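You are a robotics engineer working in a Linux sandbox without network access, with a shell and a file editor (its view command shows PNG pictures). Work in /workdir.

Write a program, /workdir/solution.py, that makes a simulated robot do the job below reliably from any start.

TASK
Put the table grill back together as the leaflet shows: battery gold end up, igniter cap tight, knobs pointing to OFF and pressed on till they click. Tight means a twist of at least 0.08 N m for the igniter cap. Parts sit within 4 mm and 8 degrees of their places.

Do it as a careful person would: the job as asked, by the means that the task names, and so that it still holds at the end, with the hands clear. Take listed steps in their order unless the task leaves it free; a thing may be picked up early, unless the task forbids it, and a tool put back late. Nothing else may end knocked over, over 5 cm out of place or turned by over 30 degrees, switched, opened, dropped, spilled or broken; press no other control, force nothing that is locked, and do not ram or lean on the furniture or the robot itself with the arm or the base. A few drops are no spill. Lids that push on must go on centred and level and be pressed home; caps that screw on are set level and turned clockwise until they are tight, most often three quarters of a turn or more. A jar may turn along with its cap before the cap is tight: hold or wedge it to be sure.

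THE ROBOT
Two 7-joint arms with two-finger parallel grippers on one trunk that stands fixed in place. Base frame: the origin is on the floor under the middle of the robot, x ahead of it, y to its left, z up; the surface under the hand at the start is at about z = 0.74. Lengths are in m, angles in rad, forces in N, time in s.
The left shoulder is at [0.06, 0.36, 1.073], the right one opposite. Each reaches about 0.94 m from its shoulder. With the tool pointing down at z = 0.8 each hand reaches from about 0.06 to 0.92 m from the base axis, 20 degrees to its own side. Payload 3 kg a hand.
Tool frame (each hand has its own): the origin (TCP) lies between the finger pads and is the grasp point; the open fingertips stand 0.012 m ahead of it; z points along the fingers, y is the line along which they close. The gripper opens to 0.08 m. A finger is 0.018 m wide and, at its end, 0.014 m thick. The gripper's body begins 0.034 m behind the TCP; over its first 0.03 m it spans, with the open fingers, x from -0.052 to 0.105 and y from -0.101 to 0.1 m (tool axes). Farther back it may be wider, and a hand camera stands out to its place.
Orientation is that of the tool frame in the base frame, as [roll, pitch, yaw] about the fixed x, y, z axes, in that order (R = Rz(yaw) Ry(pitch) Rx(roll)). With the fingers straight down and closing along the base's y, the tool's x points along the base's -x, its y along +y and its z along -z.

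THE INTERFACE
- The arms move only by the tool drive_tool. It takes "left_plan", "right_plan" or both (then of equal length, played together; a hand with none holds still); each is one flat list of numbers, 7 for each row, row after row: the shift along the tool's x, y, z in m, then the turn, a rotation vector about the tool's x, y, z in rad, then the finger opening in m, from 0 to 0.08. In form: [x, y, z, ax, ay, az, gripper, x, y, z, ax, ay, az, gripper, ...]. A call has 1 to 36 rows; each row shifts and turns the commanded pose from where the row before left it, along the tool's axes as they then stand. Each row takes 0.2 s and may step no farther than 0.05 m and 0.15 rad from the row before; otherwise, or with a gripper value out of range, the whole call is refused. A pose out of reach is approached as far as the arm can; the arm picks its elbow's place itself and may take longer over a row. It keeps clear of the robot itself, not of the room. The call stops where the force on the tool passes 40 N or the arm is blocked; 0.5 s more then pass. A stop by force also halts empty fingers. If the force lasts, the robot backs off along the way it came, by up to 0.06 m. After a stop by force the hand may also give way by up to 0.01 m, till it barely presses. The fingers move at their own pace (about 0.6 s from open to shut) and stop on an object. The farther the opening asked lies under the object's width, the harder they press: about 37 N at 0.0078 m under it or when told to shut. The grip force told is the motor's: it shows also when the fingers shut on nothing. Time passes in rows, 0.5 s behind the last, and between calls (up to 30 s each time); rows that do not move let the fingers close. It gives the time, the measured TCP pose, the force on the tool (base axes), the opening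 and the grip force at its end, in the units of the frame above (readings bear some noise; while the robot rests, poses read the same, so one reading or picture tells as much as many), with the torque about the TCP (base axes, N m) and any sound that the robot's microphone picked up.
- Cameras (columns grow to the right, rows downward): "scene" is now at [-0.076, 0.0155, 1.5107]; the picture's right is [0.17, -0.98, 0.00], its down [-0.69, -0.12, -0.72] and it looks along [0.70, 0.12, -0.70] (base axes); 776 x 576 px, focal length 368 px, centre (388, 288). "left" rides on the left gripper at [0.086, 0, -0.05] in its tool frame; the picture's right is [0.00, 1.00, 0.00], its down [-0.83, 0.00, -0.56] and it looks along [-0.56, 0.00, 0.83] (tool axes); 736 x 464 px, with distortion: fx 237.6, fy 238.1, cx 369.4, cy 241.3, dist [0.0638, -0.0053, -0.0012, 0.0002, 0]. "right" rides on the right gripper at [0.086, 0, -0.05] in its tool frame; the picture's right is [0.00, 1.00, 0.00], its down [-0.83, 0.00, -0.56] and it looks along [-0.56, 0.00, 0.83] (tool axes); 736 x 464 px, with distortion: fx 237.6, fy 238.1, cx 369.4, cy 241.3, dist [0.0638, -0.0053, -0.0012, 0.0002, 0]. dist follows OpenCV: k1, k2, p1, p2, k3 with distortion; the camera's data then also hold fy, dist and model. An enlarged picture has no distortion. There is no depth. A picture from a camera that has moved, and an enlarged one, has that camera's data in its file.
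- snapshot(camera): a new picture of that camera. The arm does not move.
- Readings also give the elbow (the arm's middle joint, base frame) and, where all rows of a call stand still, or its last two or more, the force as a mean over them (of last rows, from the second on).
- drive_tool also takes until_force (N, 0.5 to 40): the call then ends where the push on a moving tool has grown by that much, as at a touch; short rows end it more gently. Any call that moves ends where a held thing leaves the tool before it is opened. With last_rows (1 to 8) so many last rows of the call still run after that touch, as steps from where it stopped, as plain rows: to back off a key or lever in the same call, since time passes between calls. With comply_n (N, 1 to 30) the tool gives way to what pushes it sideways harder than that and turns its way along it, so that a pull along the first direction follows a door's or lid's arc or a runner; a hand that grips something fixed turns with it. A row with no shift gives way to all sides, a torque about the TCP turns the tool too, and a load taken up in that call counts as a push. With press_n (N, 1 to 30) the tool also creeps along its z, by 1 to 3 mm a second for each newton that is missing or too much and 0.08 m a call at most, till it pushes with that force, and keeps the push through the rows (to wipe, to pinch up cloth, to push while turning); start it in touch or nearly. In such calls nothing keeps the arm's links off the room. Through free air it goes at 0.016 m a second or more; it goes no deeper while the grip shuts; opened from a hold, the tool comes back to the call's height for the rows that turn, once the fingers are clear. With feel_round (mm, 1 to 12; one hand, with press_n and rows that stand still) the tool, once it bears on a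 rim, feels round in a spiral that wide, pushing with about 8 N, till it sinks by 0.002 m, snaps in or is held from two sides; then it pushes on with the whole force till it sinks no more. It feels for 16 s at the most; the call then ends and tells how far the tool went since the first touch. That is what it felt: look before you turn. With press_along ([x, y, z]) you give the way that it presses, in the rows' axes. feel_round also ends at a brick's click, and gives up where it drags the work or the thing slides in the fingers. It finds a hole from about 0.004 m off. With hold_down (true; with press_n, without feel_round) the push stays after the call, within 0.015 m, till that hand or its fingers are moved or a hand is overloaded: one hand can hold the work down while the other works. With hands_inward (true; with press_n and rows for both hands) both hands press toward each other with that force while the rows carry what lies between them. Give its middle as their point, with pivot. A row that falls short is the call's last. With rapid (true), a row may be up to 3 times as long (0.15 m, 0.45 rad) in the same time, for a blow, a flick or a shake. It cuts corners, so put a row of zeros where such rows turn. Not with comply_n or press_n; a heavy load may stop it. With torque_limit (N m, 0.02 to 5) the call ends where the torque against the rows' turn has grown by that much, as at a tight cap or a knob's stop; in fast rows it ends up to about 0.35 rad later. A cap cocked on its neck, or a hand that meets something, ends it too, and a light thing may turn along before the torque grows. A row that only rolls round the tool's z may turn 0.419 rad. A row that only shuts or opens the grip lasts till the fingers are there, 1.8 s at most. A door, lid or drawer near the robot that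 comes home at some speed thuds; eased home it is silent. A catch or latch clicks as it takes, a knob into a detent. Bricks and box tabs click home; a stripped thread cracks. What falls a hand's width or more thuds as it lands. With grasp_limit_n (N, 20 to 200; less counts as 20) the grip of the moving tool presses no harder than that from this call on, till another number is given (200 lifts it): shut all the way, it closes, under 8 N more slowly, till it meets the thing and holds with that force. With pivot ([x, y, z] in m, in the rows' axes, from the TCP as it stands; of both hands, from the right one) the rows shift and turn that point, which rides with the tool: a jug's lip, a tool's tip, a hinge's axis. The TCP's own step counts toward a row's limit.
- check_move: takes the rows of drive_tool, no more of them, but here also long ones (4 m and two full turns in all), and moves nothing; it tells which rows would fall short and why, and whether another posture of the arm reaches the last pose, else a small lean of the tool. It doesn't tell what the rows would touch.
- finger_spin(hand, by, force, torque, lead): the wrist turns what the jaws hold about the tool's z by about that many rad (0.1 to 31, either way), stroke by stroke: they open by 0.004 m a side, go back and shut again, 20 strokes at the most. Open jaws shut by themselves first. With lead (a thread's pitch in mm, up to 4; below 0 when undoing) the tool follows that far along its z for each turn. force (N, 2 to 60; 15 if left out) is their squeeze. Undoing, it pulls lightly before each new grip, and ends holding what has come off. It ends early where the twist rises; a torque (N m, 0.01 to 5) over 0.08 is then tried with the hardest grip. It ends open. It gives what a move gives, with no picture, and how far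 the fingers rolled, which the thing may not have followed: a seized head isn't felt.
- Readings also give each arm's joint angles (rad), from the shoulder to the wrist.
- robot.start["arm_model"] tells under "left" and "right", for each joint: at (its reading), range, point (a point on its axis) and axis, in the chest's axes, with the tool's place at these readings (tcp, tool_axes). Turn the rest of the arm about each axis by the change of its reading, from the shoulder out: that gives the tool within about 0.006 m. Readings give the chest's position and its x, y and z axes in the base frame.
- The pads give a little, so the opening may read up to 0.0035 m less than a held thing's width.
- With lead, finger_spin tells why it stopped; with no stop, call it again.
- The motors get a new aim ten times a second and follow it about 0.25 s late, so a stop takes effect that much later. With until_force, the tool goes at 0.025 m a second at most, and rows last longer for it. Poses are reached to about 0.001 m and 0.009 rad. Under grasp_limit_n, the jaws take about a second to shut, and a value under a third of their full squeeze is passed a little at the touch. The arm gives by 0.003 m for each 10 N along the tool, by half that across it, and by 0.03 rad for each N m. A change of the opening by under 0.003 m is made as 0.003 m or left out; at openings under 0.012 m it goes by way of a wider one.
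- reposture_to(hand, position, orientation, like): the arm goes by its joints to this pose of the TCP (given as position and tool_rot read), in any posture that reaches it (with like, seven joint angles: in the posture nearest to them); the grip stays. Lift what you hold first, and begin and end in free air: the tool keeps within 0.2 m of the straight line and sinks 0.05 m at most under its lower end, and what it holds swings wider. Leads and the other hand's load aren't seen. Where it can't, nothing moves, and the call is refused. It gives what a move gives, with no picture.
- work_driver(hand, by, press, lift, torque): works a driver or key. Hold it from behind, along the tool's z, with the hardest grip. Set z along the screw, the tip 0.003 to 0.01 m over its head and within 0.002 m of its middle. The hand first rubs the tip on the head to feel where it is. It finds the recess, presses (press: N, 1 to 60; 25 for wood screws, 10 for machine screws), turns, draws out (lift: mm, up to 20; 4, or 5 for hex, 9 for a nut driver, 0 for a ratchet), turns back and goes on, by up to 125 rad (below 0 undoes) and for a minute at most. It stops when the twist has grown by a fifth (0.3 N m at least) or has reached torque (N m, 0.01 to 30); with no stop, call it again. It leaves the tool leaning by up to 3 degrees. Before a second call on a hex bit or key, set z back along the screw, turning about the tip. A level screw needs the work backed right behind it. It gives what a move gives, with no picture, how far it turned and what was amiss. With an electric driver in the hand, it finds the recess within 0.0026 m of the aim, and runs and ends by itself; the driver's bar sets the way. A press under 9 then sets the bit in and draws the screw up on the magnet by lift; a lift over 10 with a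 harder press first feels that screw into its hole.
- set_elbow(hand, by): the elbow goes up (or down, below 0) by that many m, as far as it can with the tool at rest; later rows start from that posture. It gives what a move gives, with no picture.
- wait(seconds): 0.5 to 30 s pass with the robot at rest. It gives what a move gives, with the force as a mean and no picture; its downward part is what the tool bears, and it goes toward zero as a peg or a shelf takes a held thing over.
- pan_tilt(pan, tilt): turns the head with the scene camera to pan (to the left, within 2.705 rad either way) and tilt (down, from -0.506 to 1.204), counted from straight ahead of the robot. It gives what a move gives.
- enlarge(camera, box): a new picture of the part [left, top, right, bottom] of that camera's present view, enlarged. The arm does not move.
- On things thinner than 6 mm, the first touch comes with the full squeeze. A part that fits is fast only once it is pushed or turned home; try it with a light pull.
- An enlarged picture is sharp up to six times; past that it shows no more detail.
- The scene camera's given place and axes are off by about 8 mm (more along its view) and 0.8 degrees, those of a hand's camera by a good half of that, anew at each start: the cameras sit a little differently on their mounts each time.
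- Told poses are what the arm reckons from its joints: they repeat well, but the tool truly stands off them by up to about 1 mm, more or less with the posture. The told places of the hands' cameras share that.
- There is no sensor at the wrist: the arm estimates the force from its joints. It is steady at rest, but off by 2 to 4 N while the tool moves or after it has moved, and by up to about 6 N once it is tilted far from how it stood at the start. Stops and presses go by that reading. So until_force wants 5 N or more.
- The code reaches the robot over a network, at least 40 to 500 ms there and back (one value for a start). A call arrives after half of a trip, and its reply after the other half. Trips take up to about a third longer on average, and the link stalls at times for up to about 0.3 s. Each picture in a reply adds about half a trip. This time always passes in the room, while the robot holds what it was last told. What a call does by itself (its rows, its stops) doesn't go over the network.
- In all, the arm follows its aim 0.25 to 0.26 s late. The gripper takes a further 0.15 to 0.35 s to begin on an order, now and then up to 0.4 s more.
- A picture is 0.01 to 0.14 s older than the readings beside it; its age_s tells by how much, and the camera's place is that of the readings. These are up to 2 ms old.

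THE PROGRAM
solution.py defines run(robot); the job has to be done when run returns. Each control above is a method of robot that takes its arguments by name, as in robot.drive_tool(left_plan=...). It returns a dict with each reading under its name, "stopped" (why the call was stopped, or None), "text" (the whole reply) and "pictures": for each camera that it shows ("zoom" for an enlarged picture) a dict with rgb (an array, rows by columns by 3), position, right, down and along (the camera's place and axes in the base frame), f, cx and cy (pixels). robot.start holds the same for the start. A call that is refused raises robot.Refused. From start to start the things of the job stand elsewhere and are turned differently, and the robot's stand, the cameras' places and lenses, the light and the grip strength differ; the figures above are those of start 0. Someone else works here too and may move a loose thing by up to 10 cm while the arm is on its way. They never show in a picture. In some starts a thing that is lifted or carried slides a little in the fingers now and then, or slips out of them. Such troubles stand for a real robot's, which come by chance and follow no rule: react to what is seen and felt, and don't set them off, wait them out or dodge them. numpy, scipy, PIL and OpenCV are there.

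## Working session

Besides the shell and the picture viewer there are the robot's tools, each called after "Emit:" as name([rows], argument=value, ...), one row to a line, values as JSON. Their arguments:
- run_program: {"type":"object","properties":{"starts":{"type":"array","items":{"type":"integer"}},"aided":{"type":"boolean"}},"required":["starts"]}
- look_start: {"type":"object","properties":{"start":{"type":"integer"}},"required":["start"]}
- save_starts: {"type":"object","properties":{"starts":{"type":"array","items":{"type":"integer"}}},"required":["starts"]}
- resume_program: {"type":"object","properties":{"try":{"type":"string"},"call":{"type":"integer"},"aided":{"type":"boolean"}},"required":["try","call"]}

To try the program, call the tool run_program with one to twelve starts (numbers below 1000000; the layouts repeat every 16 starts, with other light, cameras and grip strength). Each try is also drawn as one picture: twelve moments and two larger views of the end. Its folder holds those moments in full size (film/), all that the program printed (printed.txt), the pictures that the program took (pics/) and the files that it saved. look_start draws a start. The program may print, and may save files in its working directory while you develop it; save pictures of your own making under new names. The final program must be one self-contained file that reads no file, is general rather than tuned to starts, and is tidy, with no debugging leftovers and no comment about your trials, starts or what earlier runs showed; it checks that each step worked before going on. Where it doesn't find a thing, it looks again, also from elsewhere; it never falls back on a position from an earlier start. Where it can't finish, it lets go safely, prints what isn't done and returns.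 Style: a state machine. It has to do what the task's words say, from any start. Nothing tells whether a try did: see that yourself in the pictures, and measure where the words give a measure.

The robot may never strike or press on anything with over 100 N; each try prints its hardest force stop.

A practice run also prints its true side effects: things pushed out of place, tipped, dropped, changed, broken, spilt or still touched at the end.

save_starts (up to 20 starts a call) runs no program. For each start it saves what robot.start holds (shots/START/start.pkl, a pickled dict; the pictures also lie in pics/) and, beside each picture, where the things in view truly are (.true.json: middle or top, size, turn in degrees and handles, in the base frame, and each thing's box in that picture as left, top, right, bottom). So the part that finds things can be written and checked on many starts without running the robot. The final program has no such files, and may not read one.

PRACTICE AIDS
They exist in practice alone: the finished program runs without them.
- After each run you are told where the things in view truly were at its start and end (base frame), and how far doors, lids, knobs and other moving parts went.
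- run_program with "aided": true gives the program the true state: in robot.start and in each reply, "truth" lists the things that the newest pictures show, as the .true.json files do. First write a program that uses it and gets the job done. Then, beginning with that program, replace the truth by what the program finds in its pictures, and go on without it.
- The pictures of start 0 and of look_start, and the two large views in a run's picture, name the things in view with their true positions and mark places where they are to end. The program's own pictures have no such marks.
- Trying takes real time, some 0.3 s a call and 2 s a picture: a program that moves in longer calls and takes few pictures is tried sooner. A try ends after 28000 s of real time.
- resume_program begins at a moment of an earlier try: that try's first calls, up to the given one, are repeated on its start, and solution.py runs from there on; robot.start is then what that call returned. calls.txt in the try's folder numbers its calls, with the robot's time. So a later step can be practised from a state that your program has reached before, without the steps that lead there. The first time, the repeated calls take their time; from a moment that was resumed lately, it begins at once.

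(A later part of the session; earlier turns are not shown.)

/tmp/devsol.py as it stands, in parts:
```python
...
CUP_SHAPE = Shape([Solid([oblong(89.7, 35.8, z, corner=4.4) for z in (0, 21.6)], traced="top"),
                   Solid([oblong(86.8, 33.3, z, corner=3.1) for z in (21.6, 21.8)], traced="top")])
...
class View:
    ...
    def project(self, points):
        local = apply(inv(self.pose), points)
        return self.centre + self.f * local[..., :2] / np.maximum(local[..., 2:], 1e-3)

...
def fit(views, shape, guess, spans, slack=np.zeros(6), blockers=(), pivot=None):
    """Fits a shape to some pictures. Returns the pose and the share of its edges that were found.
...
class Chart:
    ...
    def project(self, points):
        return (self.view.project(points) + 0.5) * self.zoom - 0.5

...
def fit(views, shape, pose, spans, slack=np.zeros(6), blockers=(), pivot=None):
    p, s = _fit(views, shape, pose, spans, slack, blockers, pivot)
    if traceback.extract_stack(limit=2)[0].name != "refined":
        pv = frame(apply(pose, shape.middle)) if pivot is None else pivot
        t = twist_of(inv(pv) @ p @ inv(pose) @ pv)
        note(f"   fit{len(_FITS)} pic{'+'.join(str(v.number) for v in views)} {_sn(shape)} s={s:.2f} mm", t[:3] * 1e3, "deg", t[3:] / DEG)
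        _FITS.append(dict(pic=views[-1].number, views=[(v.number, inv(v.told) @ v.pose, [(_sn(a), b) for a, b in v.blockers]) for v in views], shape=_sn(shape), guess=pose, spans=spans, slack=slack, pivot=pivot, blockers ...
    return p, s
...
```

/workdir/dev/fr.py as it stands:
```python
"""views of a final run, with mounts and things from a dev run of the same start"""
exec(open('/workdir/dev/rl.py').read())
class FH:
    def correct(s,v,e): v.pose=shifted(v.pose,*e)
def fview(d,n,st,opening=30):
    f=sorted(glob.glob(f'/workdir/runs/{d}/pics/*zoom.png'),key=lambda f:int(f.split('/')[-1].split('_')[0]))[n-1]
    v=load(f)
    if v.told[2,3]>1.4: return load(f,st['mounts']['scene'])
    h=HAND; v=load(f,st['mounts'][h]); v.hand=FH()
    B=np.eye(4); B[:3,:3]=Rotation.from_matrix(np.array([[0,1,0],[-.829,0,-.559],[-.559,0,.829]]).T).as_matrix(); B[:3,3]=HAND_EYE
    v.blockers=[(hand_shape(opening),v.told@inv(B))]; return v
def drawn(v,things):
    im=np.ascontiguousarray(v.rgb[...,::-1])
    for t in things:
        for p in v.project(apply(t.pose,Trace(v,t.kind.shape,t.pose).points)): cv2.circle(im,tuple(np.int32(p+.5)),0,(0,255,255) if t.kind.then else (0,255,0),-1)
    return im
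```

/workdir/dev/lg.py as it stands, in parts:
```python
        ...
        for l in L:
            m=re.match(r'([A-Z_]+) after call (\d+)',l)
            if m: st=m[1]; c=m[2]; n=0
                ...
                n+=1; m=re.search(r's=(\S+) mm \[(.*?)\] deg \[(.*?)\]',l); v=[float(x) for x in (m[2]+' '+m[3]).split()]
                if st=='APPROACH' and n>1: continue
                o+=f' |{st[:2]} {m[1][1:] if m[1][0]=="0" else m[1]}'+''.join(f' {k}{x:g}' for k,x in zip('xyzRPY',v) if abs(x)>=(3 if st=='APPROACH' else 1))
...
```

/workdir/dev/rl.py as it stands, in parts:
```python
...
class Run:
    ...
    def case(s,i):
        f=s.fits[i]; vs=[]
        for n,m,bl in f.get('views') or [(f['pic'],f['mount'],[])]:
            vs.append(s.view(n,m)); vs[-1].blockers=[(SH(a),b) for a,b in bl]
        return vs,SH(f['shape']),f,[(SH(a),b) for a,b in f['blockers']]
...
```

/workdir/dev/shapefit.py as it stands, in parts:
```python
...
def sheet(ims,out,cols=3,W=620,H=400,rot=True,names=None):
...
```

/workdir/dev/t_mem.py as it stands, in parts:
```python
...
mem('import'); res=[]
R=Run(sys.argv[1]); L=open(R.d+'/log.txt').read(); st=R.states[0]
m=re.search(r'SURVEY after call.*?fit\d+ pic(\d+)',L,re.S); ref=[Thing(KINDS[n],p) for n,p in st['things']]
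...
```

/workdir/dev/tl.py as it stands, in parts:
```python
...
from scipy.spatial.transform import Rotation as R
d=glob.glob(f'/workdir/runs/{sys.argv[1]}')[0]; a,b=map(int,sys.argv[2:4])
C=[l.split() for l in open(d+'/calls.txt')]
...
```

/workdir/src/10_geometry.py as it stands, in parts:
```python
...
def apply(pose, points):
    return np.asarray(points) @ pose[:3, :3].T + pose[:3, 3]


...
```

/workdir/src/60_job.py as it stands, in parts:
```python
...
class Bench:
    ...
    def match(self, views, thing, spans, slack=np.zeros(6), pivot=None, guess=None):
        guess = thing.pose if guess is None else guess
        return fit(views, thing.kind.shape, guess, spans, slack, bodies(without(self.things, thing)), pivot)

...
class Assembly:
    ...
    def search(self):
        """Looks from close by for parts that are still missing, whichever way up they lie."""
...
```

```bash
cd /workdir; cat > dev/mv.py <<'E'
"""mv.py RUN regex: moves, troubles and finds that match"""
import sys,re,glob
for d in sorted(glob.glob(f'/workdir/runs/{sys.argv[1]}')):
    o=d.split('/')[-1][-4:]+':'; on=False; st=''
    for l in open(d+'/log.txt'):
        m=re.match(r'([A-Z_]+) after call (\d+)',l)
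        if m: st,c,n=m[1],m[2],0
        elif l.startswith('  MOVE'):
            on=re.search(sys.argv[2],l)
            if on: w=re.match(r'  MOVE (.*?) [lr] w(\d+)',l); o+=f" [{c} {w[1].replace('grease ','').replace('briquette','briq')} {'SLIDE' if w[2]=='0' else l.split()[-1] if l.rstrip()[-1].isalpha() else 'SEAT'}]"
        elif on and l.startswith('   fit') and st in('APPROACH','CARRY','CHECK_SPOT','CHECK_SEAT') and 'grill' not in l:
            n+=1
            if n==1: o+=f" {st[0].lower() if st[1]!='H' else st[-2:].lower()}{re.search(r's=(....)',l)[1].replace('0.','')}"
        elif on and l.startswith('  TROUBLE'): o+=' !'+' '.join(l.split()[-4:])
        elif on and l.startswith('  CHAOS d'): o+=' DROP'
        elif on and l.startswith('  missing') and st=='SEARCH':
            for m in re.finditer(r"\('([^']*)', \S+ (\S+), \S+ \[(.*?)\], '(\S+ ?\S*)",l):
                if re.search(sys.argv[2],m[1]) and float(m[2].strip('np.float3264()'))>1.02: o+=f" <{m[4]} t{m[3].split()[-1]}>"
    print(o)
E
python3 dev/mv.py '040*' 'cup'; python3 dev/mv.py '040*' 'tray' | grep TURN
```

```text
5060: [39 cup +z SEAT] a92 c85 ot92 [55 cup +z SEAT] a90 c93 ot80 [71 cup +x SEAT] a95 c91 ot81 <+y:1.27/0.70 up:1.02/0.59 t0> [108 cup +y SEAT] a87 c87 ot95 [124 cup +x SEAT] a69 c93 ot89 [141 cup SEAT] a91 c92 at88
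5061: [38 cup +z SEAT] a88 c90 ot82 [55 cup +x SEAT] a90 c97 ot94 <up:1.14/0.86 up:0.96/0.55 t31> [136 cup +y SEAT] a91 c95 ot91 [153 cup +x SEAT] a82 c92 ot93 [169 cup SEAT] a89 c94 at95
5062: [39 cup +z SEAT] a93 c90 ot88 [55 cup +z SEAT] a95 c81 ot78 [71 cup +x SEAT] a88 c88 ot96 [170 cup +y SEAT] a88 c87 ot98 [187 cup +x SEAT] a80 c90 ot95 [203 cup SEAT] a91 c91 at95
5063: [38 cup +z SEAT] a95 c66 ot77 [54 cup +x SEAT] a95 c86 ot73 [90 cup +y SEAT] a87 c90 ot92 [106 cup +x SEAT] a59 c69 ot68 [122 cup SEAT] a98 c61 !slipped in the fingers c72 ot96 [150 cup SEAT] a93 c84 at89
5064: [38 cup +z SEAT] a93 c76 ot90 [55 cup +x SEAT] a83 c81 ot74 <-z:1.29/0.72 up:1.17/0.56 t0> [92 cup -z SEAT] a80 c90 ot84 [109 cup +x SEAT] a77 c91 ot96 [126 cup SEAT] a96 c77 !it is held now c99 ot64 [156 cup SEAT] a66 c82 !it is held now c96 ot91 [186 cup SEAT] a91 c85 at98
5065: [39 cup +z SEAT] a90 c90 ot92 [55 cup +x SEAT] a81 c75 ot80 [93 cup -z SEAT] a91 c92 ot86 [109 cup +x SEAT] a81 c95 ot99 [129 cup SEAT] a98 c94 at93
5066: [39 cup +z SEAT] a90 c92 ot82 [55 cup +x SEAT] a92 c87 ot80 <+y:1.50/0.90 -z:1.02/0.56 t0> [95 cup +y SEAT] a92 c93 ot78 [111 cup +x SEAT] a90 c89 ot90 [127 cup +x SEAT] a80 c88 ot90 [160 cup SEAT] a86 c96 ot96 [176 cup SEAT] a90 c89 at84
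5067: [38 cup +z SEAT] a88 c88 ot95 [54 cup +z SEAT] a92 c88 ot90 [70 cup +x SEAT] a95 c91 ot86 <+y:1.47/0.89 -z:0.88/0.48 t0> [109 cup +y SEAT] a87 c86 ot99 [126 cup +x SEAT] a80 c94 ot93 [142 cup SEAT] a91 c90 at92
5068: [38 cup +z SEAT] a91 c89 ot91 [55 cup +x SEAT] a92 c85 ot89 <+y:1.54/0.90 +x:1.02/0.66 t0> [92 cup +y SEAT] a89 c96 ot94 [109 cup +x SEAT] a82 c94 ot89 [174 cup SEAT] a90 c93 ot92 [191 cup SEAT] a15 !longer where it was <up:1.31/0.80 -z:1.31/0.79 t0> [209 cup SEAT] a97 c85 at90
5069: [39 cup +z SEAT] a95 c86 ot73 [55 cup +x SEAT] a81 c84 ot71 <-z:1.35/0.73 up:1.23/0.60 t0> [94 cup -z SEAT] a92 c90 ot90 [111 cup +x SEAT] a73 c95 ot92 [144 cup SEAT] a1.00 c83 ot97 [160 cup SEAT] a93 c94 at92
5070: [39 cup +z SEAT] a91 c89 ot87 [55 cup +z SEAT] a85 c84 ot93 [71 cup +x SEAT] a82 c91 ot87 [111 cup +y SEAT] a88 c91 ot89 [128 cup +x SEAT] a83 c1.00 ot93 [145 cup SEAT] a91 c90 at93
5071: [38 cup +z SEAT] a93 c92 ot84 [54 cup +x SEAT] a93 !has not come along [72 cup +x SEAT] a31 !longer where it was <+x:1.27/0.72 +y:0.62/0.28 t0> [87 cup +x SEAT] a58 c70 ot72 [103 cup SEAT] a69 c71 c66 !slipped in the fingers c70 ot47 [138 cup SEAT] a56 !longer where it was [152 cup +x SEAT] a36 !longer where it was <-z:1.27/0.85 up:1.16/0.75 t0> [166 cup -z SEAT] a86 c96 ot75 [182 cup +x SEAT] a77 c91 ot90 [198 cup SEAT] a96 c98 at93
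```

```bash
cd /workdir; cat > /tmp/f.py <<'E'
exec(open('/workdir/dev/fr.py').read())
import re
ims=[];names=[]
for d in sorted(glob.glob('/workdir/runs/040*')):
    R=Run(d.split('/')[-1]); L=open(d+'/log.txt').read()
    m=re.search(r'CHECK_SEAT.*?fit(\d+) pic\d+ grease cup s=(\S+)',L,re.S); i=int(m[1]); f=R.fits[i]; v=R.case(i)[0][-1]
    c=np.int32(v.project(apply(f['pose'],CUP_SHAPE.middle))); im=cv2.getRectSubPix(np.ascontiguousarray(v.rgb[...,::-1]),(200,240),tuple(map(float,c)))
    ims.append(im); names.append(d[-4:]+' '+m[2])
sheet(ims,'/workdir/pics/t.png',6,280,336,rot=False,names=names)
E
python3 /tmp/f.py; sed -i 's/l.split()\[-1\] if l.rstrip()\[-1\].isalpha() else .SEAT./(re.findall("RELAY|TURN|RAKE",l)+["SEAT"])[0]/' dev/mv.py; sed -i "s/(re.findall(\"RELAY|TURN|RAKE\",l)+\[\"SEAT\"\])/(re.findall('RELAY|TURN|RAKE',l)+['SEAT'])/" dev/mv.py; python3 dev/mv.py '040*' 'tray' | grep TURN
```

```text
5063: [212 tray SEAT] a96 !has not come along <-z:1.52/1.00 ay:1.20/0.75 t0> [230 tray SEAT] a94 c85 c85 at86 [254 tray -z TURN] a1.00 c96 ot23 !it was let go [281 tray -z TURN] a88 [298 tray -z TURN] a1.00 [318 tray -z RELAY] a75 !to move the tray <-z:1.38/0.91 ay:1.30/0.81 t0> [333 tray -z TURN] a99 c92 ot98 [350 tray +x TURN] a47 c41 ot41 !it was let go <-z:1.52/0.93 ay:1.15/0.57 t0> [380 tray -z TURN] a95 c99 ot80 [396 tray +x TURN] a95 c78 ot64 [414 tray SEAT] a66 c73 at98
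5064: [245 tray +z TURN] a1.00 c82 ot14 !it was let go <-z:1.59/0.99 ay:1.51/0.88 t0> [273 tray SEAT] a88 DROP !tray has not arrived [294 tray SEAT] a89 DROP !tray has not arrived
5067: [202 tray +z TURN] a99 c89 ot89 [219 tray +x TURN] a97 c95 ot1.00 [257 tray SEAT] a91 c85 at83 [275 tray -z TURN] a1.00 c93 ot96 [291 tray +x TURN] a87 c88 ot99 [308 tray SEAT] a90 DROP !tray has not arrived
5068: [266 tray +z RELAY] a92 c89 ot90 [282 tray +z TURN] a93 c98 ot1.00 [298 tray +x TURN] a96 c96 ot99 <-z:1.65/1.00 ay:1.07/0.42 t0> [335 tray SEAT] a94 c93 at96 [353 tray -z TURN] a1.00 c97 ot1.00 [369 tray +x TURN] a97 c88 ot86 [387 tray SEAT] a94 c91 at97
5071: [258 tray +z RELAY] a34 !longer where it was <-z:1.39/0.95 ay:1.17/0.79 t0> [272 tray SEAT] a92 c89 at93 [290 tray -z RELAY] a86 !tray has not arrived [309 tray -z TURN] a1.00 c97 ot98 [326 tray +x TURN] a42 !longer where it was <+x:1.57/0.98 -z:1.00/0.51 t0> [343 tray +x TURN] a95 !tray has not arrived <-z:1.38/0.96 ay:1.23/0.81 t0> [363 tray SEAT] a92 c92 at98
```

View /workdir/pics/t.png

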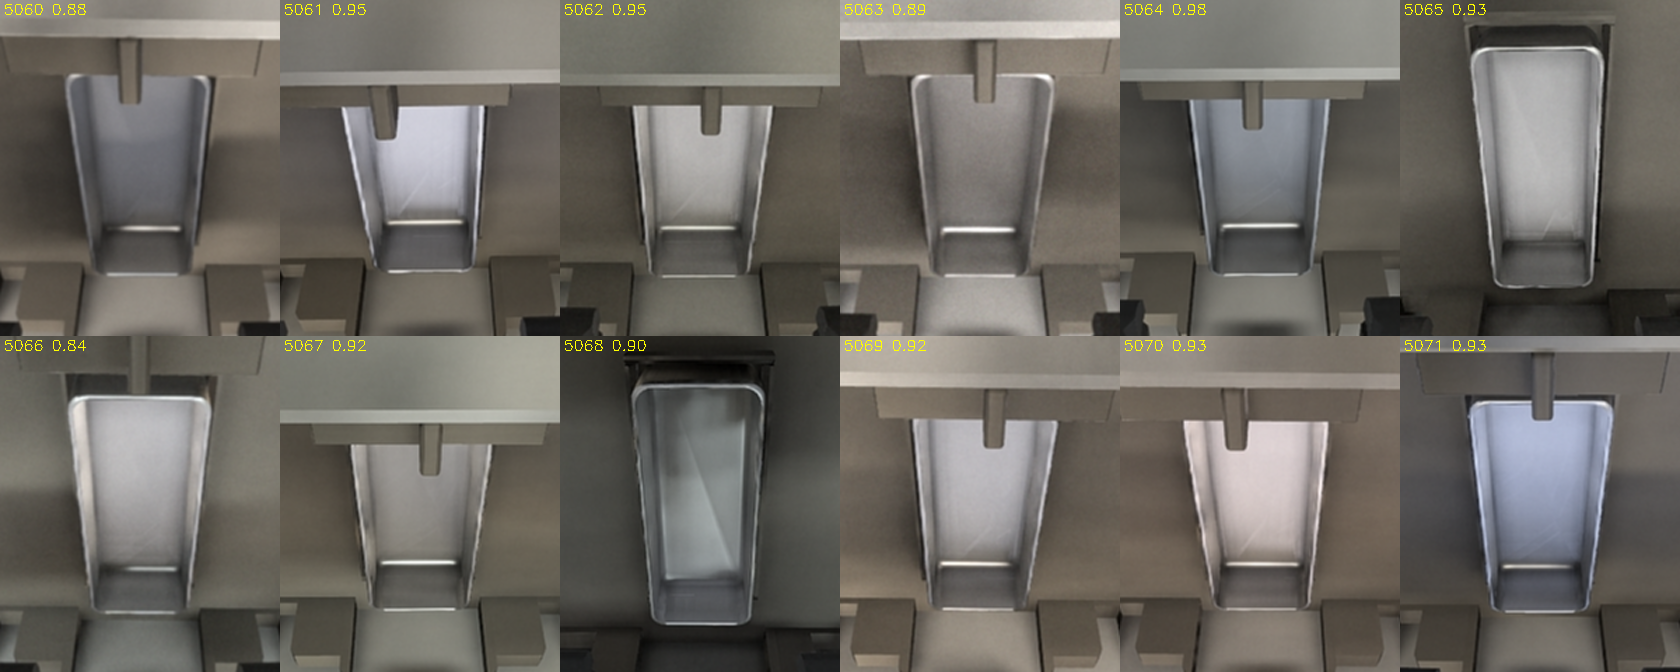

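```bash
cd /workdir; ls; wc -l src/*.py; cat dev/build.py; cat src/60_job.py
```

```text
__pycache__
data
dev
pics
runs
shots
solution.py
src
start0
   236 src/10_geometry.py
   104 src/20_shapes.py
   166 src/25_kinds.py
   209 src/30_vision.py
   200 src/35_finder.py
   454 src/40_planner.py
   160 src/50_robot.py
   609 src/60_job.py
  2138 total
"""build.py [final] | [resume RUN CALL] [-p N] [-x extra.py]"""
import sys,glob,pickle,re
a=sys.argv[1:]
s=''.join(open(f).read() for f in sorted(glob.glob('/workdir/src/*.py')))
if 'final' in a:
    s=''.join(l for l in s.splitlines(True) if not l.rstrip().endswith('#DEV'))
    s=re.sub(r'\n{4,}','\n\n\n',s); s=re.sub(r'\n+(# -{20})',r'\n\n\n\1',s).rstrip()+'\n'
else:
    s+=open('/workdir/dev/hooks.py').read()
    if 'resume' in a:
        i=a.index('resume'); st=[x for x in pickle.load(open(glob.glob(f'/workdir/runs/{a[i+1]}*/dev.pkl')[0],'rb'))['states'] if x['call']==int(a[i+2])][0]
        s+=f'RESUME = {pickle.dumps(st)!r}\n'
    if '-p' in a: s+=f'PATIENCE = {a[a.index("-p")+1]}\n'
    if '-x' in a: s+=open(a[a.index('-x')+1]).read()
compile(s,'solution.py','exec'); open('/workdir/solution.py','w').write(s); print(len(s.splitlines()),'lines')


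# ---------------------------------------------------------------- what is known of the table

WORKTOP = [[x, y, z] for x, z in ((0.5, TABLE_Z), (1.15, 1.05)) for y in (-0.6, 0.85)]
UNITS = np.array([0.5 * MM] * 3 + [0.002] * 3)


class Bench:
    """The grill, its seats, and all things as they were last seen."""

    def __init__(self):
        self.grill, self.seats = Thing(GRILL, np.eye(4)), leaflet_seats()
        self.things, self.outline = [self.grill], None
        self.lost = []  # things that were not where they should have been

    def fitted(self):
        return [self.grill] + [seat.thing for seat in self.seats if seat.thing]

    def loose(self):
        return [thing for thing in self.things if thing not in self.fitted()]

    def strays(self):
        """Loose parts that lie in or on the grill."""
        return [thing for thing in self.loose()
                if not on_table(thing) and np.abs((inv(self.grill.pose) @ thing.pose)[:2, 3]).max() < 0.125]

    def missing(self):
        kinds = [GRILL, LEAFLET, HOLDER] + [seat.kind for seat in self.seats]
        for thing in self.things:
            kinds.remove(thing.kind.part)
        return kinds

    def goal(self, seat, near=None):
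        """A seat's pose; of those that are as good, the one nearest to a given pose."""
        base = seat.within.thing if seat.within else self.grill
        pose = (base.pose if base else self.goal(seat.within)) @ seat.pose
        return pose if near is None else min(seat.kind.likes(pose), key=lambda like: apart(like, near)[1])

    def out_of_reach(self):
        """By how much the farthest empty seat lies too far from both shoulders."""
        return max(min(math.dist(self.goal(seat)[:2, 3], shoulder(hand)[:2]) for hand in SIDES)
                   for seat in self.seats if not seat.thing) - FARTHEST

    def stack(self):
        """Raises the parts that were taken to lie on the table, but must lie on another part."""
        for bed, thing in itertools.permutations(self.loose(), 2):
            if not propped(thing) and bears(bed, thing):
                thing.pose = shifted(thing.pose, z=BEDS[bed.kind])

    def forget(self, thing):
        self.things, self.lost = without(self.things, thing), [thing] + self.lost

    def hard_to_see(self, thing):
        """Whether a part lies in an unusual way, or was overlooked before where it has now been seen again."""
        return bool(thing.kind.then) or not on_table(thing) or any(
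            old.kind is thing.kind and apart(old.pose, thing.pose)[0] < 4 * MM for old in self.lost)

    def last_places(self):
        """Where parts such as the missing ones were lost."""
        return [thing.pose[:2, 3] for thing in self.lost if thing.kind.part in self.missing()][:2]

    def haunts(self):
        """Where to look for the missing parts: where they were lost, then all over the table."""
        last = self.last_places()
        grid = [place for place in itertools.product((0.6, 0.77, 0.94), np.arange(-0.7, 1, 0.18))
                if within(self.outline, place) > -0.02 and math.dist(place, self.grill.pose[:2, 3]) > 0.08]
        return last + sorted(grid, key=lambda place: math.dist(place, last[0]) if last else 0)

    def candidates(self, kind):
        """Groups of loose things of which one has to be moved next, the most pressing group first."""
        parts = [thing for thing in self.loose() if thing.kind.part is kind]
        tumbled_ones = [[thing] for lying in TUMBLED for thing in parts if thing.kind is lying]
        return list(filter(None, [self.strays()[:1]] if self.strays() else
                           [[thing for thing in parts if thing.kind is kind], *tumbled_ones]))

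    def match(self, views, thing, spans, slack=np.zeros(6), pivot=None, guess=None):
        guess = thing.pose if guess is None else guess
        return fit(views, thing.kind.shape, guess, spans, slack, bodies(without(self.things, thing)), pivot)

    def follow(self, view, thing, shift, turn, least=0.6, anchor=False):
        """Finds a thing that can only have slid and turned on what it rests on. Returns whether it was found.

        An anchor tells where the hand truly is: a part tells its height, the grill all of its place.
        """
        turn *= thing.kind.turns <= 4
        askew = 0.1 * (thing in self.loose() and (propped(thing) or overlies(thing, self.loose())))
        pose, support = self.match([view], thing, [shift, shift, 0.012 if askew else 0.003 * anchor, 0, 0, turn],
                                   [0, 0, MM + 0.05 * askew, askew, askew, 0])
        if support < least or hole_vote(view, thing.kind, pose, bodies(without(self.things, thing))) < -0.6:
            return False
        error = (thing.pose - pose)[:3, 3] * (1 if anchor and thing is self.grill else np.array([0, 0, not askew]))
        if anchor:
            view.hand.correct(view, error)
        change = shifted(pose, *error) @ inv(thing.pose)
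        for rider in self.fitted() if thing is self.grill else [thing]:
            rider.pose = change @ rider.pose
        return True

    def refresh(self, view, things):
        """Corrects the poses of those of the things that a close view shows."""
        for thing in things:
            if thing.kind is not LEAFLET and view.inside(view.project(corners_of(thing))).all():
                self.follow(view, thing, 0.009, 0.08)

    def anchor(self, view):
        """Finds the grill in a hand's view. Returns whether it is still about where it was."""
        return any(self.follow(view, self.grill, shift, 3 * shift, least, anchor=True)
                   for shift, least in ((0.004, 0.62), (0.012, 0.5)))

    def locate(self, views, thing, near):
        """Finds a part that lies in the grill near a pose, perhaps askew. Returns the share of its edges found."""
        turns, slack = thing.kind.turns <= 4, [0, 0, 0, 0.04, 0.04, 0]
        fits = [self.match(views, thing, [0.004, 0.004, MM, 0, 0, 0.1 * turns], np.multiply(slack, 0.3), guess=near)]
        for shift, tilt, turn in ((0.008, 0, 0.15), (0.012, 0.3, 0.3)):
            if likeliest(fits)[1] < 0.85:
                fits.append(self.match(views, thing, [shift] * 3 + [tilt, tilt, turn * turns], slack, guess=near))
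        thing.pose, support = likeliest(fits)
        return support

    def is_home(self, thing, seat):
        goal, shape = self.goal(seat, thing.pose), thing.kind.shape
        aside = np.linalg.norm((apply(thing.pose, shape.middle) - apply(goal, shape.middle))[:2])
        proud = np.abs(corners_of(thing) - apply(goal, shape.corners))[:, 2].max()
        turned = apart(thing.pose, goal)[1] if thing.kind.turns <= 4 else tilt_of(thing.pose)
        LOG.append(f"aside {aside / MM:.1f} proud {proud / MM:.1f} turned {turned / DEG:.1f}")  #DEV
        return aside < 3.2 * MM and proud < 2.5 * MM and turned < 6 * DEG


def align_mount(hand, grill, pads, sightings):
    """Finds the camera's mount and the grill's pose that explain how the pads and the grill were seen."""
    def poses(values):
        return nudge(values[:6]), grill.pose @ frame(values[6:9], values[9])

    def misses(values):
        (mount, pose), lift = poses(values), frame([0, 0, 0.07])
        return np.concatenate([twist_of(inv(pose @ lift) @ told @ mount @ seen @ lift) / UNITS
                               for told, seen in sightings] + [(pads[0] @ mount @ pads[1])[:3, 3] / (0.2 * MM)])

    guess = np.r_[twist_of(hand.camera.mount), np.zeros(4)]
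    hand.camera.mount, grill.pose = poses(least_squares(misses, guess, loss="soft_l1").x)


# ---------------------------------------------------------------- the job

CAP_TORQUE = 0.2  # N m; tight is 0.08


class Assembly:
    """A state machine: each state does one step, checks it, and returns the next state or raises Trouble."""

    def __init__(self, robot):
        self.link, self.bench = Link(robot), Bench()
        self.scene = Camera(self.link, "scene")
        self.hands = {name: Hand(self.link, name) for name in SIDES}
        self.uncalibrated = [*self.hands.values(), self.scene]
        self.hand = self.hands["left"]  # the one at work
        self.move = self.thing = self.seat = None
        self.held = None  # the pose of the part in the tool's axes
        self.views = []  # of the part since it was let go
        self.unreviewed = []  # seats filled in the present step of the leaflet
        self.haunts, self.searches = [], []  # where a search has still to look, and its last two views
        self.stale = False  # whether the table has to be surveyed again
        self.patience, self.moves_left, self.bumps = 25, 90, 0
        self.deadline = time.process_time() + 1800

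    def run(self):
        state = self.find_grill
        while state:
            try:
                state = state()
            except (Trouble, ValueError, cv2.error) as trouble:
                print(f"{state.__name__}: {trouble}")
                self.patience -= 1
                state = None if state == self.finish else self.recover if self.patience > -4 else self.finish
        undone = [seat.kind.name for seat in self.bench.seats if not seat.thing]
        print(f"Not fitted: {', '.join(undone)}." if undone else "The grill is put together.")

    # ---- states that find the things

    def find_grill(self):
        self.park(*self.hands.values())
        found = spot(self.chart_table(), [GRILL], [], (0.02, 0.015, 0.02))
        if not found:
            raise Trouble("the grill is not in sight")
        self.bench.grill.pose = found[0].pose
        return self.calibrate_hand

    def calibrate_hand(self):
        """Finds how a hand's camera is mounted, from its pads and from several views of the grill."""
        hand, grill, pads, sightings = self.uncalibrated[0], self.bench.grill, None, []
        if hand is self.scene:
            return self.calibrate_scene
        side, place = SIDES[hand.name], grill.pose[:3, 3] + [-0.07, 0, 0.18]
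        line = (place - shoulder(hand.name)) * [1, 1, 0]
        place -= unit(line) * max(np.linalg.norm(line) - 0.76, 0)
        for heading, lean in ((0.7, 0), (-0.2, 0.35), (-1.3, 0)):
            self.go(hand, tool_pose(place, side * heading, lean=lean), 0.02)
            if not pads:
                shape, tool = hand.body
                view = hand.look(apply(tool, shape.points), 0.02)
                seen, support = fit([view], shape, tool, [0.018] * 3 + [0] * 3, [0] * 3 + [0.015] * 3, pivot=tool)
                if support < 0.6:
                    continue
                pads = inv(tool) @ view.told, inv(view.pose) @ seen
                hand.camera.mount = inv(pads[1] @ pads[0])
            view, seen = hand.look(corners_of(grill), 0.02), grill.pose
            for reach in (0.012 if sightings else 0.05, 0.004):
                seen, support = fit([view], GRILL_SHAPE, seen, [reach, reach, 0.008, 0, 0, 0.06],
                                    [0, 0, 0, 0.03, 0.03, 0])
            if support > 0.6:
                sightings.append((view.told, inv(view.pose) @ seen))
                align_mount(hand, grill, pads, sightings)
        if len(sightings) < 2:
            raise Trouble(f"the {hand.name} camera does not show the fingers and the grill")
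        self.uncalibrated.remove(hand)
        return self.calibrate_hand

    def calibrate_scene(self):
        self.park(*self.hands.values())
        view = self.scene.look(corners_of(self.bench.grill), 0.04)
        seen, support = fit([view], GRILL_SHAPE, self.bench.grill.pose, [0.045, 0.045, 0.04, 0, 0, 0.05],
                            [0, 0, 0, 0.02, 0.02, 0])
        if support < 0.65:
            raise Trouble("the scene camera does not show the grill where the hands saw it")
        self.scene.mount = inv(view.told) @ self.bench.grill.pose @ inv(seen) @ view.pose
        self.uncalibrated.remove(self.scene)
        return self.survey

    def survey(self):
        """Finds all things on the table anew, with the arms out of the way."""
        bench, self.stale = self.bench, False
        self.park(*self.hands.values())
        if not bench.follow(self.scene.look(corners_of(bench.grill), 0.1), bench.grill, 0.11, 0.3):
            raise Trouble("the grill is not in sight")
        bench.things = bench.fitted() + [thing for thing in bench.loose() if thing.kind.then or propped(thing)]
        bench.things += spot(self.chart_table(), [LEAFLET], bench.things, (0.02, 0.02, 0))
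        low, high = bench.outline[:, 1].min() + 0.2, bench.outline[:, 1].max() - 0.2
        for y in np.linspace(low, high, math.ceil((high - low) / 0.28) + 1):
            view = self.scene.look([[0.5, y, TABLE_Z], [1.02, y, TABLE_Z + 0.04],
                                    [0.75, y - 0.24, TABLE_Z], [0.75, y + 0.24, TABLE_Z]])
            bench.things += spot(Chart(view, bench.outline), bench.missing(), bench.things)
        self.haunts = bench.haunts()
        return self.search

    def search(self):
        """Looks from close by for parts that are still missing, whichever way up they lie."""
        bench, wanted = self.bench, [kind for kind in self.bench.missing() if kind.grips]
        if self.stale and not self.haunts:
            return self.survey
        if not wanted or not self.haunts:
            self.patience -= 4 * bool(wanted)
            bench.stack()
            return self.choose
        point = np.array([*self.haunts.pop(0), TABLE_Z])
        if self.look_down_on(point, self.searches):
            view = self.hand.look([point], 0.15)
            self.searches = self.searches[-1:] + [view]
            bench.refresh(view, bench.loose())
            found = spot(Chart(view, bench.outline), wanted, bench.things, (0.008, 0.008, 0.002))
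            bench.things += found
            bench.refresh(view, found)
        return self.search

    # ---- states that move a part
< truncated lines 300-348 >
... move.grip.pose, z=0.065), move.grip.opening)
        view = hand.look(corners_of(thing), 0.05)
        if not bench.follow(view, thing, 0.016, 0.1, 0.42 if bench.hard_to_see(thing) else 0.6, anchor=True):
            bench.forget(thing)
            raise Trouble(f"the {thing.kind.name} is no longer where it was")
        bench.refresh(view, without(bench.loose(), thing))
        cost, rise = rate(Relief(without(bench.things, thing)), hand.name, move.grip, thing.pose[None],
                          move.grip.opening, spare_depth(thing))
        move.pick = Stand(cost[0], thing.pose, rise[0])
        if np.isinf(move.pick.cost):
            return self.choose
        return self.grasp if move.grip.width else self.slide

    def slide(self):
        """Draws the part along the table under the shut fingertips."""
        hand, thing, move = self.hand, self.thing, self.move
        tool = thing.pose @ move.grip.pose
        hand.sink(tool, 0.025 if thing.kind is CUP else 3 * MM, -2 * MM)
        if hand.pose[2, 3] > tool[2, 3] + 0.025:
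            raise Trouble(f"something is in the way over the {thing.kind.name}")
        hand.press(8)
        start, way = hand.pose, (move.place.pose - thing.pose)[:2, 3]
        for share in np.linspace(0, 1, 2 + int(np.linalg.norm(way) / 0.06))[1:]:
            if (sunk := (start - hand.pose)[2, 3]) < 0.012:  # else the fingertips have slipped off
                hand.move(shifted(start, *share * way, -sunk), step=0.008, **hand.pressing(8))
        thing.pose = shifted(thing.pose, *(hand.pose - start)[:2, 3])
        hand.lift(0.065)
        return self.check_spot

    def grasp(self):
        hand, thing, grip = self.hand, self.thing, self.move.grip
        tool = shifted(thing.pose @ grip.pose, z=self.move.pick.rise)
        if not hand.sink(tool, 0.02, 0):
            raise Trouble(f"something is in the way beside the {thing.kind.name}")
        hand.set_jaws(0, grasp_limit_n=20 if thing.kind.part is CUP else 200)
        least = 0 if grip in thing.kind.makeshifts else grip.width - 4.5 * MM
        if not hand.holds or not least < hand.width < grip.width + 2.5 * MM:
            hand.set_jaws(grip.opening)
            raise Trouble(f"the {thing.kind.name} is not between the fingers")
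        self.held = inv(tool) @ thing.pose
        if not hand.lift(0.04, 0.01):
            raise Trouble(f"the {thing.kind.name} has not come along")
        return self.carry

    def carry(self):
        """Takes the part over its place and looks how it sits in the fingers."""
        bench, hand, thing, place = self.bench, self.hand, self.thing, self.move.place
        relief, tool = Relief(without(bench.things, thing)), place.pose @ inv(self.held)
        rise = max(relief.hand_rise(hand.name, tool[None], hand.width)[0, 3] + 0.005, thing.kind.entry + 0.025,
                   relief.rise(thing.kind.shape.surface(6 * MM), place.pose[None])[0, 3] + 0.012)
        if place.seat:
            rise = max(rise, OVER_GRILL - place.pose[2, 3])
        if not hand.travel(shifted(tool, z=rise), relief, load=(thing.kind.shape, self.held)) or not hand.holds:
            raise Trouble(f"the {thing.kind.name} has not arrived")
        thing.pose = hand.pose @ self.held
        if self.move.grip in thing.kind.makeshifts:
            return self.lay_down
        view, fits = hand.look(corners_of(thing), 0.03), []
        for slid, shift, turn in ((0, 0.008, 0.15), (0, 0.018, 0.6), (-0.03, 0.015, 0.1), (0.03, 0.015, 0.1)):
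            if not fits or likeliest(fits)[1] < 0.8:
                fits.append(bench.match([view], thing, [shift, 0, shift, 0.03, turn, 0], [0, MM, 0, 0, 0, 0.02],
                                        hand.pose, thing.pose @ frame([slid, 0, 0])))
        pose, support = likeliest(fits)
        if support > (0.6 if thing.kind is GRATE else 0.68):
            thing.pose, self.held = pose, inv(hand.pose) @ pose
            return self.aim if place.seat else self.rake if place.raked else self.lay_down
        if place.seat or place.raked:
            raise Trouble(f"the {thing.kind.name} has slipped in the fingers")
        return self.lay_down

    def rake(self):
        """Dips the grate in behind a part that the fingers cannot get at, draws it out, and takes the grate back."""
        hand, stroke = self.hand, self.move.place
        self.move, self.stale = replace(self.move, place=self.move.pick), True
        if not hand.sink(stroke.pose @ inv(self.held), 0.02, 0):
            raise Trouble(f"something is in the way behind the {stroke.raked.kind.name}")
        start = hand.pose
        hand.move(shifted(start, *stroke.pull), step=5 * MM, until_force=10)
        stroke.raked.pose = shifted(stroke.raked.pose, *(hand.pose - start)[:2, 3])
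        hand.move(shifted(hand.pose, *-6 * MM * unit(stroke.pull)))
        return self.carry

    def lay_down(self):
        """Lays the part on the table, from where it will be taken another way."""
        hand, thing, move = self.hand, self.thing, self.move
        tool = move.place.pose @ inv(self.held)
        hand.sink(tool, 0.02, 0.5 * MM)
        if hand.holds and hand.pose[2, 3] > tool[2, 3] + 11 * MM and self.bumped():
            raise Trouble(f"something is in the way under the {thing.kind.name}")
        self.let_go(move.grip.opening)
        if move.place.turned:
            thing.kind, thing.pose = move.place.turned.kind, move.place.turned.pose
        return self.check_spot

    def aim(self):
        """Looks where exactly the seat is, and whether the hand has room there as it holds the part now."""
        bench, hand, thing, move, seat = self.bench, self.hand, self.thing, self.move, self.seat
        view = hand.look([move.place.pose[:3, 3]], 0.13)
        if not bench.anchor(view):
            raise Trouble("the grill is no longer where it was")
        if seat.within:
            bench.follow(view, seat.within.thing, 0.002, 0.01)
        goal, grip = bench.goal(seat, thing.pose), replace(move.grip, pose=inv(self.held))
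        cost, rise = rate(Relief(without(bench.things, thing)), hand.name, grip, goal[None], release_opening(grip),
                          thing.kind.drop)
        distance, angle = apart(grip.pose, move.grip.pose)
        if np.isinf(cost[0]) and (distance > 3 * MM or angle > 0.04):
            raise Trouble(f"the {thing.kind.name} cannot be put in as it is held now")
        move.place = Stand(cost[0], goal, rise[0] if np.isfinite(cost[0]) else move.place.rise, seat)
        return {CAP: self.set_cap_on, KNOB: self.press_knob_on}.get(thing.kind, self.put_in)

    def put_in(self):
        """Lowers the part until it is in its seat, or so deep in its guides that it will drop in."""
        hand, place, entry = self.hand, self.move.place, self.thing.kind.entry
        tool, rise = place.pose @ inv(self.held), place.rise + 0.5 * MM
        deep_enough = tool[2, 3] + max(rise + 2.5 * MM, entry - 18 * MM)
        hand.sink(tool, max(entry, rise) + 0.008, rise)
        if hand.holds and hand.pose[2, 3] > deep_enough:
            if self.bumps == 0 and self.bumped():
                return self.carry
            hand.press(8, feel_round=3)
        if hand.holds and hand.pose[2, 3] > deep_enough:
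            if self.bumped():
                return self.carry
            if self.thing.kind is BATTERY:
                raise Trouble("the battery does not go in")
        self.let_go(release_opening(self.move.grip))
        return self.check_seat

    def press_knob_on(self):
        hand, tool = self.hand, self.move.place.pose @ inv(self.held)
        hand.sink(tool, 0.02, 0.012)
        clicked = hand.press(8)
        if not clicked and hand.pose[2, 3] > tool[2, 3] + 5 * MM:
            clicked = hand.press(12, feel_round=3)
        clicked = clicked or hand.press(18) or hand.press(30)
        if clicked or not hand.move(shifted(hand.pose, z=0.04), step=0.003, until_force=8):
            self.let_go(release_opening(self.move.grip))
            return self.check_seat
        if self.bumped():
            return self.carry
        raise Trouble("the knob does not click")

    def set_cap_on(self):
        hand, tool = self.hand, self.move.place.pose @ inv(self.held)
        hand.sink(tool, 0.028, 0.013)
        hand.press(6)
        if not hand.holds:
            raise Trouble("the cap has slipped out of the fingers")
        if hand.pose[2, 3] > tool[2, 3] + 9 * MM:
            if self.bumped():
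                return self.carry
            raise Trouble("the cap does not go onto its neck")
        hand.set_jaws(release_opening(self.move.grip))
        self.held, self.thing.pose, self.views = None, self.move.place.pose, []
        return self.screw_cap_down

    def screw_cap_down(self):
        """Turns the cap in strokes that keep the fingers off the firebox, until it resists twice running."""
        hand, stalls = self.hand, 0
        start = tool_pose(self.thing.pose[:3, 3] + [0, 0, 0.028], yaw_of(self.bench.grill.pose) + 0.7)
        for _ in range(30):
            hand.move(start)
            reply = self.link.call("finger_spin", hand=hand.name, by=1.6, force=30, torque=CAP_TORQUE, lead=2)
            stalls = stalls + 1 if "twist" in (reply["stopped"] or "") else 0
            if stalls == 2:
                hand.move(start)
                hand.lift(0.06)
                return self.check_seat
        raise Trouble("the cap does not get tight")

    # ---- states that check

    def check_spot(self):
        """Looks how the part has come to lie on the table."""
        bench, thing = self.bench, self.thing
        view = self.hand.look(corners_of(thing), 0.04)
        if not bench.follow(view, thing, 0.008, 0.1, 0.8) and not bench.follow(view, thing, 0.025, 0.9):
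            bench.forget(thing)
            raise Trouble(f"the {thing.kind.name} is not where it was let go")
        return self.choose

    def check_seat(self):
        """Looks how the part lies in its seat; in doubt, from more sides. Only then does it count as fitted."""
        bench, thing, seat = self.bench, self.thing, self.seat
        goal = bench.goal(seat, thing.pose)
        view = self.hand.look(apply(goal, thing.kind.shape.corners), 0.06)
        bench.anchor(view)
        self.views.append(view)
        support = bench.locate(self.views, thing, goal)
        faint = thing.kind in (CUP, BURNER, GRATE) and len(self.views) > 1  # steel on steel
        if bench.is_home(thing, seat) and support > (0.45 if faint else 0.7 - 0.03 * len(self.views)):
            seat.thing = thing
            if thing.kind is not KNOB:  # a knob that has clicked stays on
                self.unreviewed.append(seat)
            return self.choose
        if len(self.views) < 3:
            return self.change_view
        if support < (0.45 if faint else 0.6):
            bench.forget(thing)
            raise Trouble(f"the {thing.kind.name} is not where it was let go")
        print(f"The {thing.kind.name} is not in its seat yet.")
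        self.patience -= 2
        return self.choose

    def change_view(self):
        self.look_down_on(apply(self.thing.pose, self.thing.kind.shape.middle), self.views)
        return self.check_seat

    def review(self):
        """Before the next step of the leaflet, looks whether the parts of this one have stayed in their seats."""
        bench, seats, self.unreviewed = self.bench, self.unreviewed[:-1], []
        if seats:
            points = np.vstack([corners_of(seat.thing) for seat in seats])
            self.look_down_on(points.mean(0))
            view = self.hand.look(points, 0.06)
            bench.anchor(view)
        while seats:
            seat = seats.pop()
            thing, seat.thing = seat.thing, None
            if bench.locate([view], thing, thing.pose) < 0.5 or not bench.is_home(thing, seat):
                self.thing, self.seat, self.views, self.unreviewed = thing, seat, [view], seats
                return self.change_view
            seat.thing = thing
        return self.choose

    # ---- states that get out of trouble, and the end

    def recover(self):
        """Has a part that is still held laid down on the table; then everything is looked at again."""
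        bench, hand, thing, move = self.bench, self.hand, self.thing, self.move
        self.link.call("wait", seconds=1)
        self.stale = True
        if move:
            move.grip.cost += 0.3  # so that the next attempt differs
        if self.held is not None and hand.holds:
            hand.lift(0.06)
            hold = {(hand.name, move.grip): move.pick} if thing.kind is not BATTERY else None
            relay = relay_move(Relief(without(bench.things, thing)), bench.outline, thing, hold, hold,
                               [] if move.place.seat else [move.place.pose])[0]
            self.move = relay or replace(move, place=move.pick)
            return self.carry
        if self.held is not None:
            bench.forget(thing)
            self.held = None
        self.haunts = bench.last_places()[:1]
        return self.finish if self.patience <= 0 else self.find_grill if self.uncalibrated else self.search

    def finish(self):
        """Sets down what is still held, on whatever is under it, and takes the hands away."""
        hand = self.hand
        if hand.holds:
            hand.move(shifted(hand.pose, z=TABLE_Z - hand.pose[2, 3]), step=2 * MM, until_force=8)
            hand.set_jaws(hand.width + 0.012)
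            hand.lift(0.065)
        self.park(*self.hands.values())

    # ---- helpers

    def chart_table(self):
        view = self.scene.look(WORKTOP)
        if (outline := table_outline(view)) is None:
            raise Trouble("the table is not in sight")
        self.bench.outline = outline
        return Chart(view, outline, 1)

    def bumped(self):
        """Counts a touch that came too early. Returns whether to try once more."""
        self.bumps += 1
        return self.bumps < 3

    def let_go(self, opening):
        self.hand.set_jaws(opening)
        self.held, self.thing.pose, self.views = None, self.move.place.pose, []
        self.hand.lift(0.065)

    def look_down_on(self, point, earlier=()):
        """Brings a hand's camera over a point, on another side than in the earlier views. Returns whether it can."""
        found = vantage(Relief(self.bench.things), point, [view.pose[:3, 3] for view in earlier], self.hand.name)
        if found:
            self.hand = self.hands[found[0]]
            self.go(self.hand, found[1])
        return bool(found)

    def go(self, hand, target, opening=None):
        self.park(*(other for other in self.hands.values() if other is not hand or hand.twist > 1.3))
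        if not hand.travel(target, Relief(self.bench.things), opening):
            raise Trouble(f"the {hand.name} hand has not got where it should")

    def park(self, *hands):
        for hand in hands:
            hand.park(Relief(self.bench.things))


def run(robot):
    Assembly(robot).run()
```

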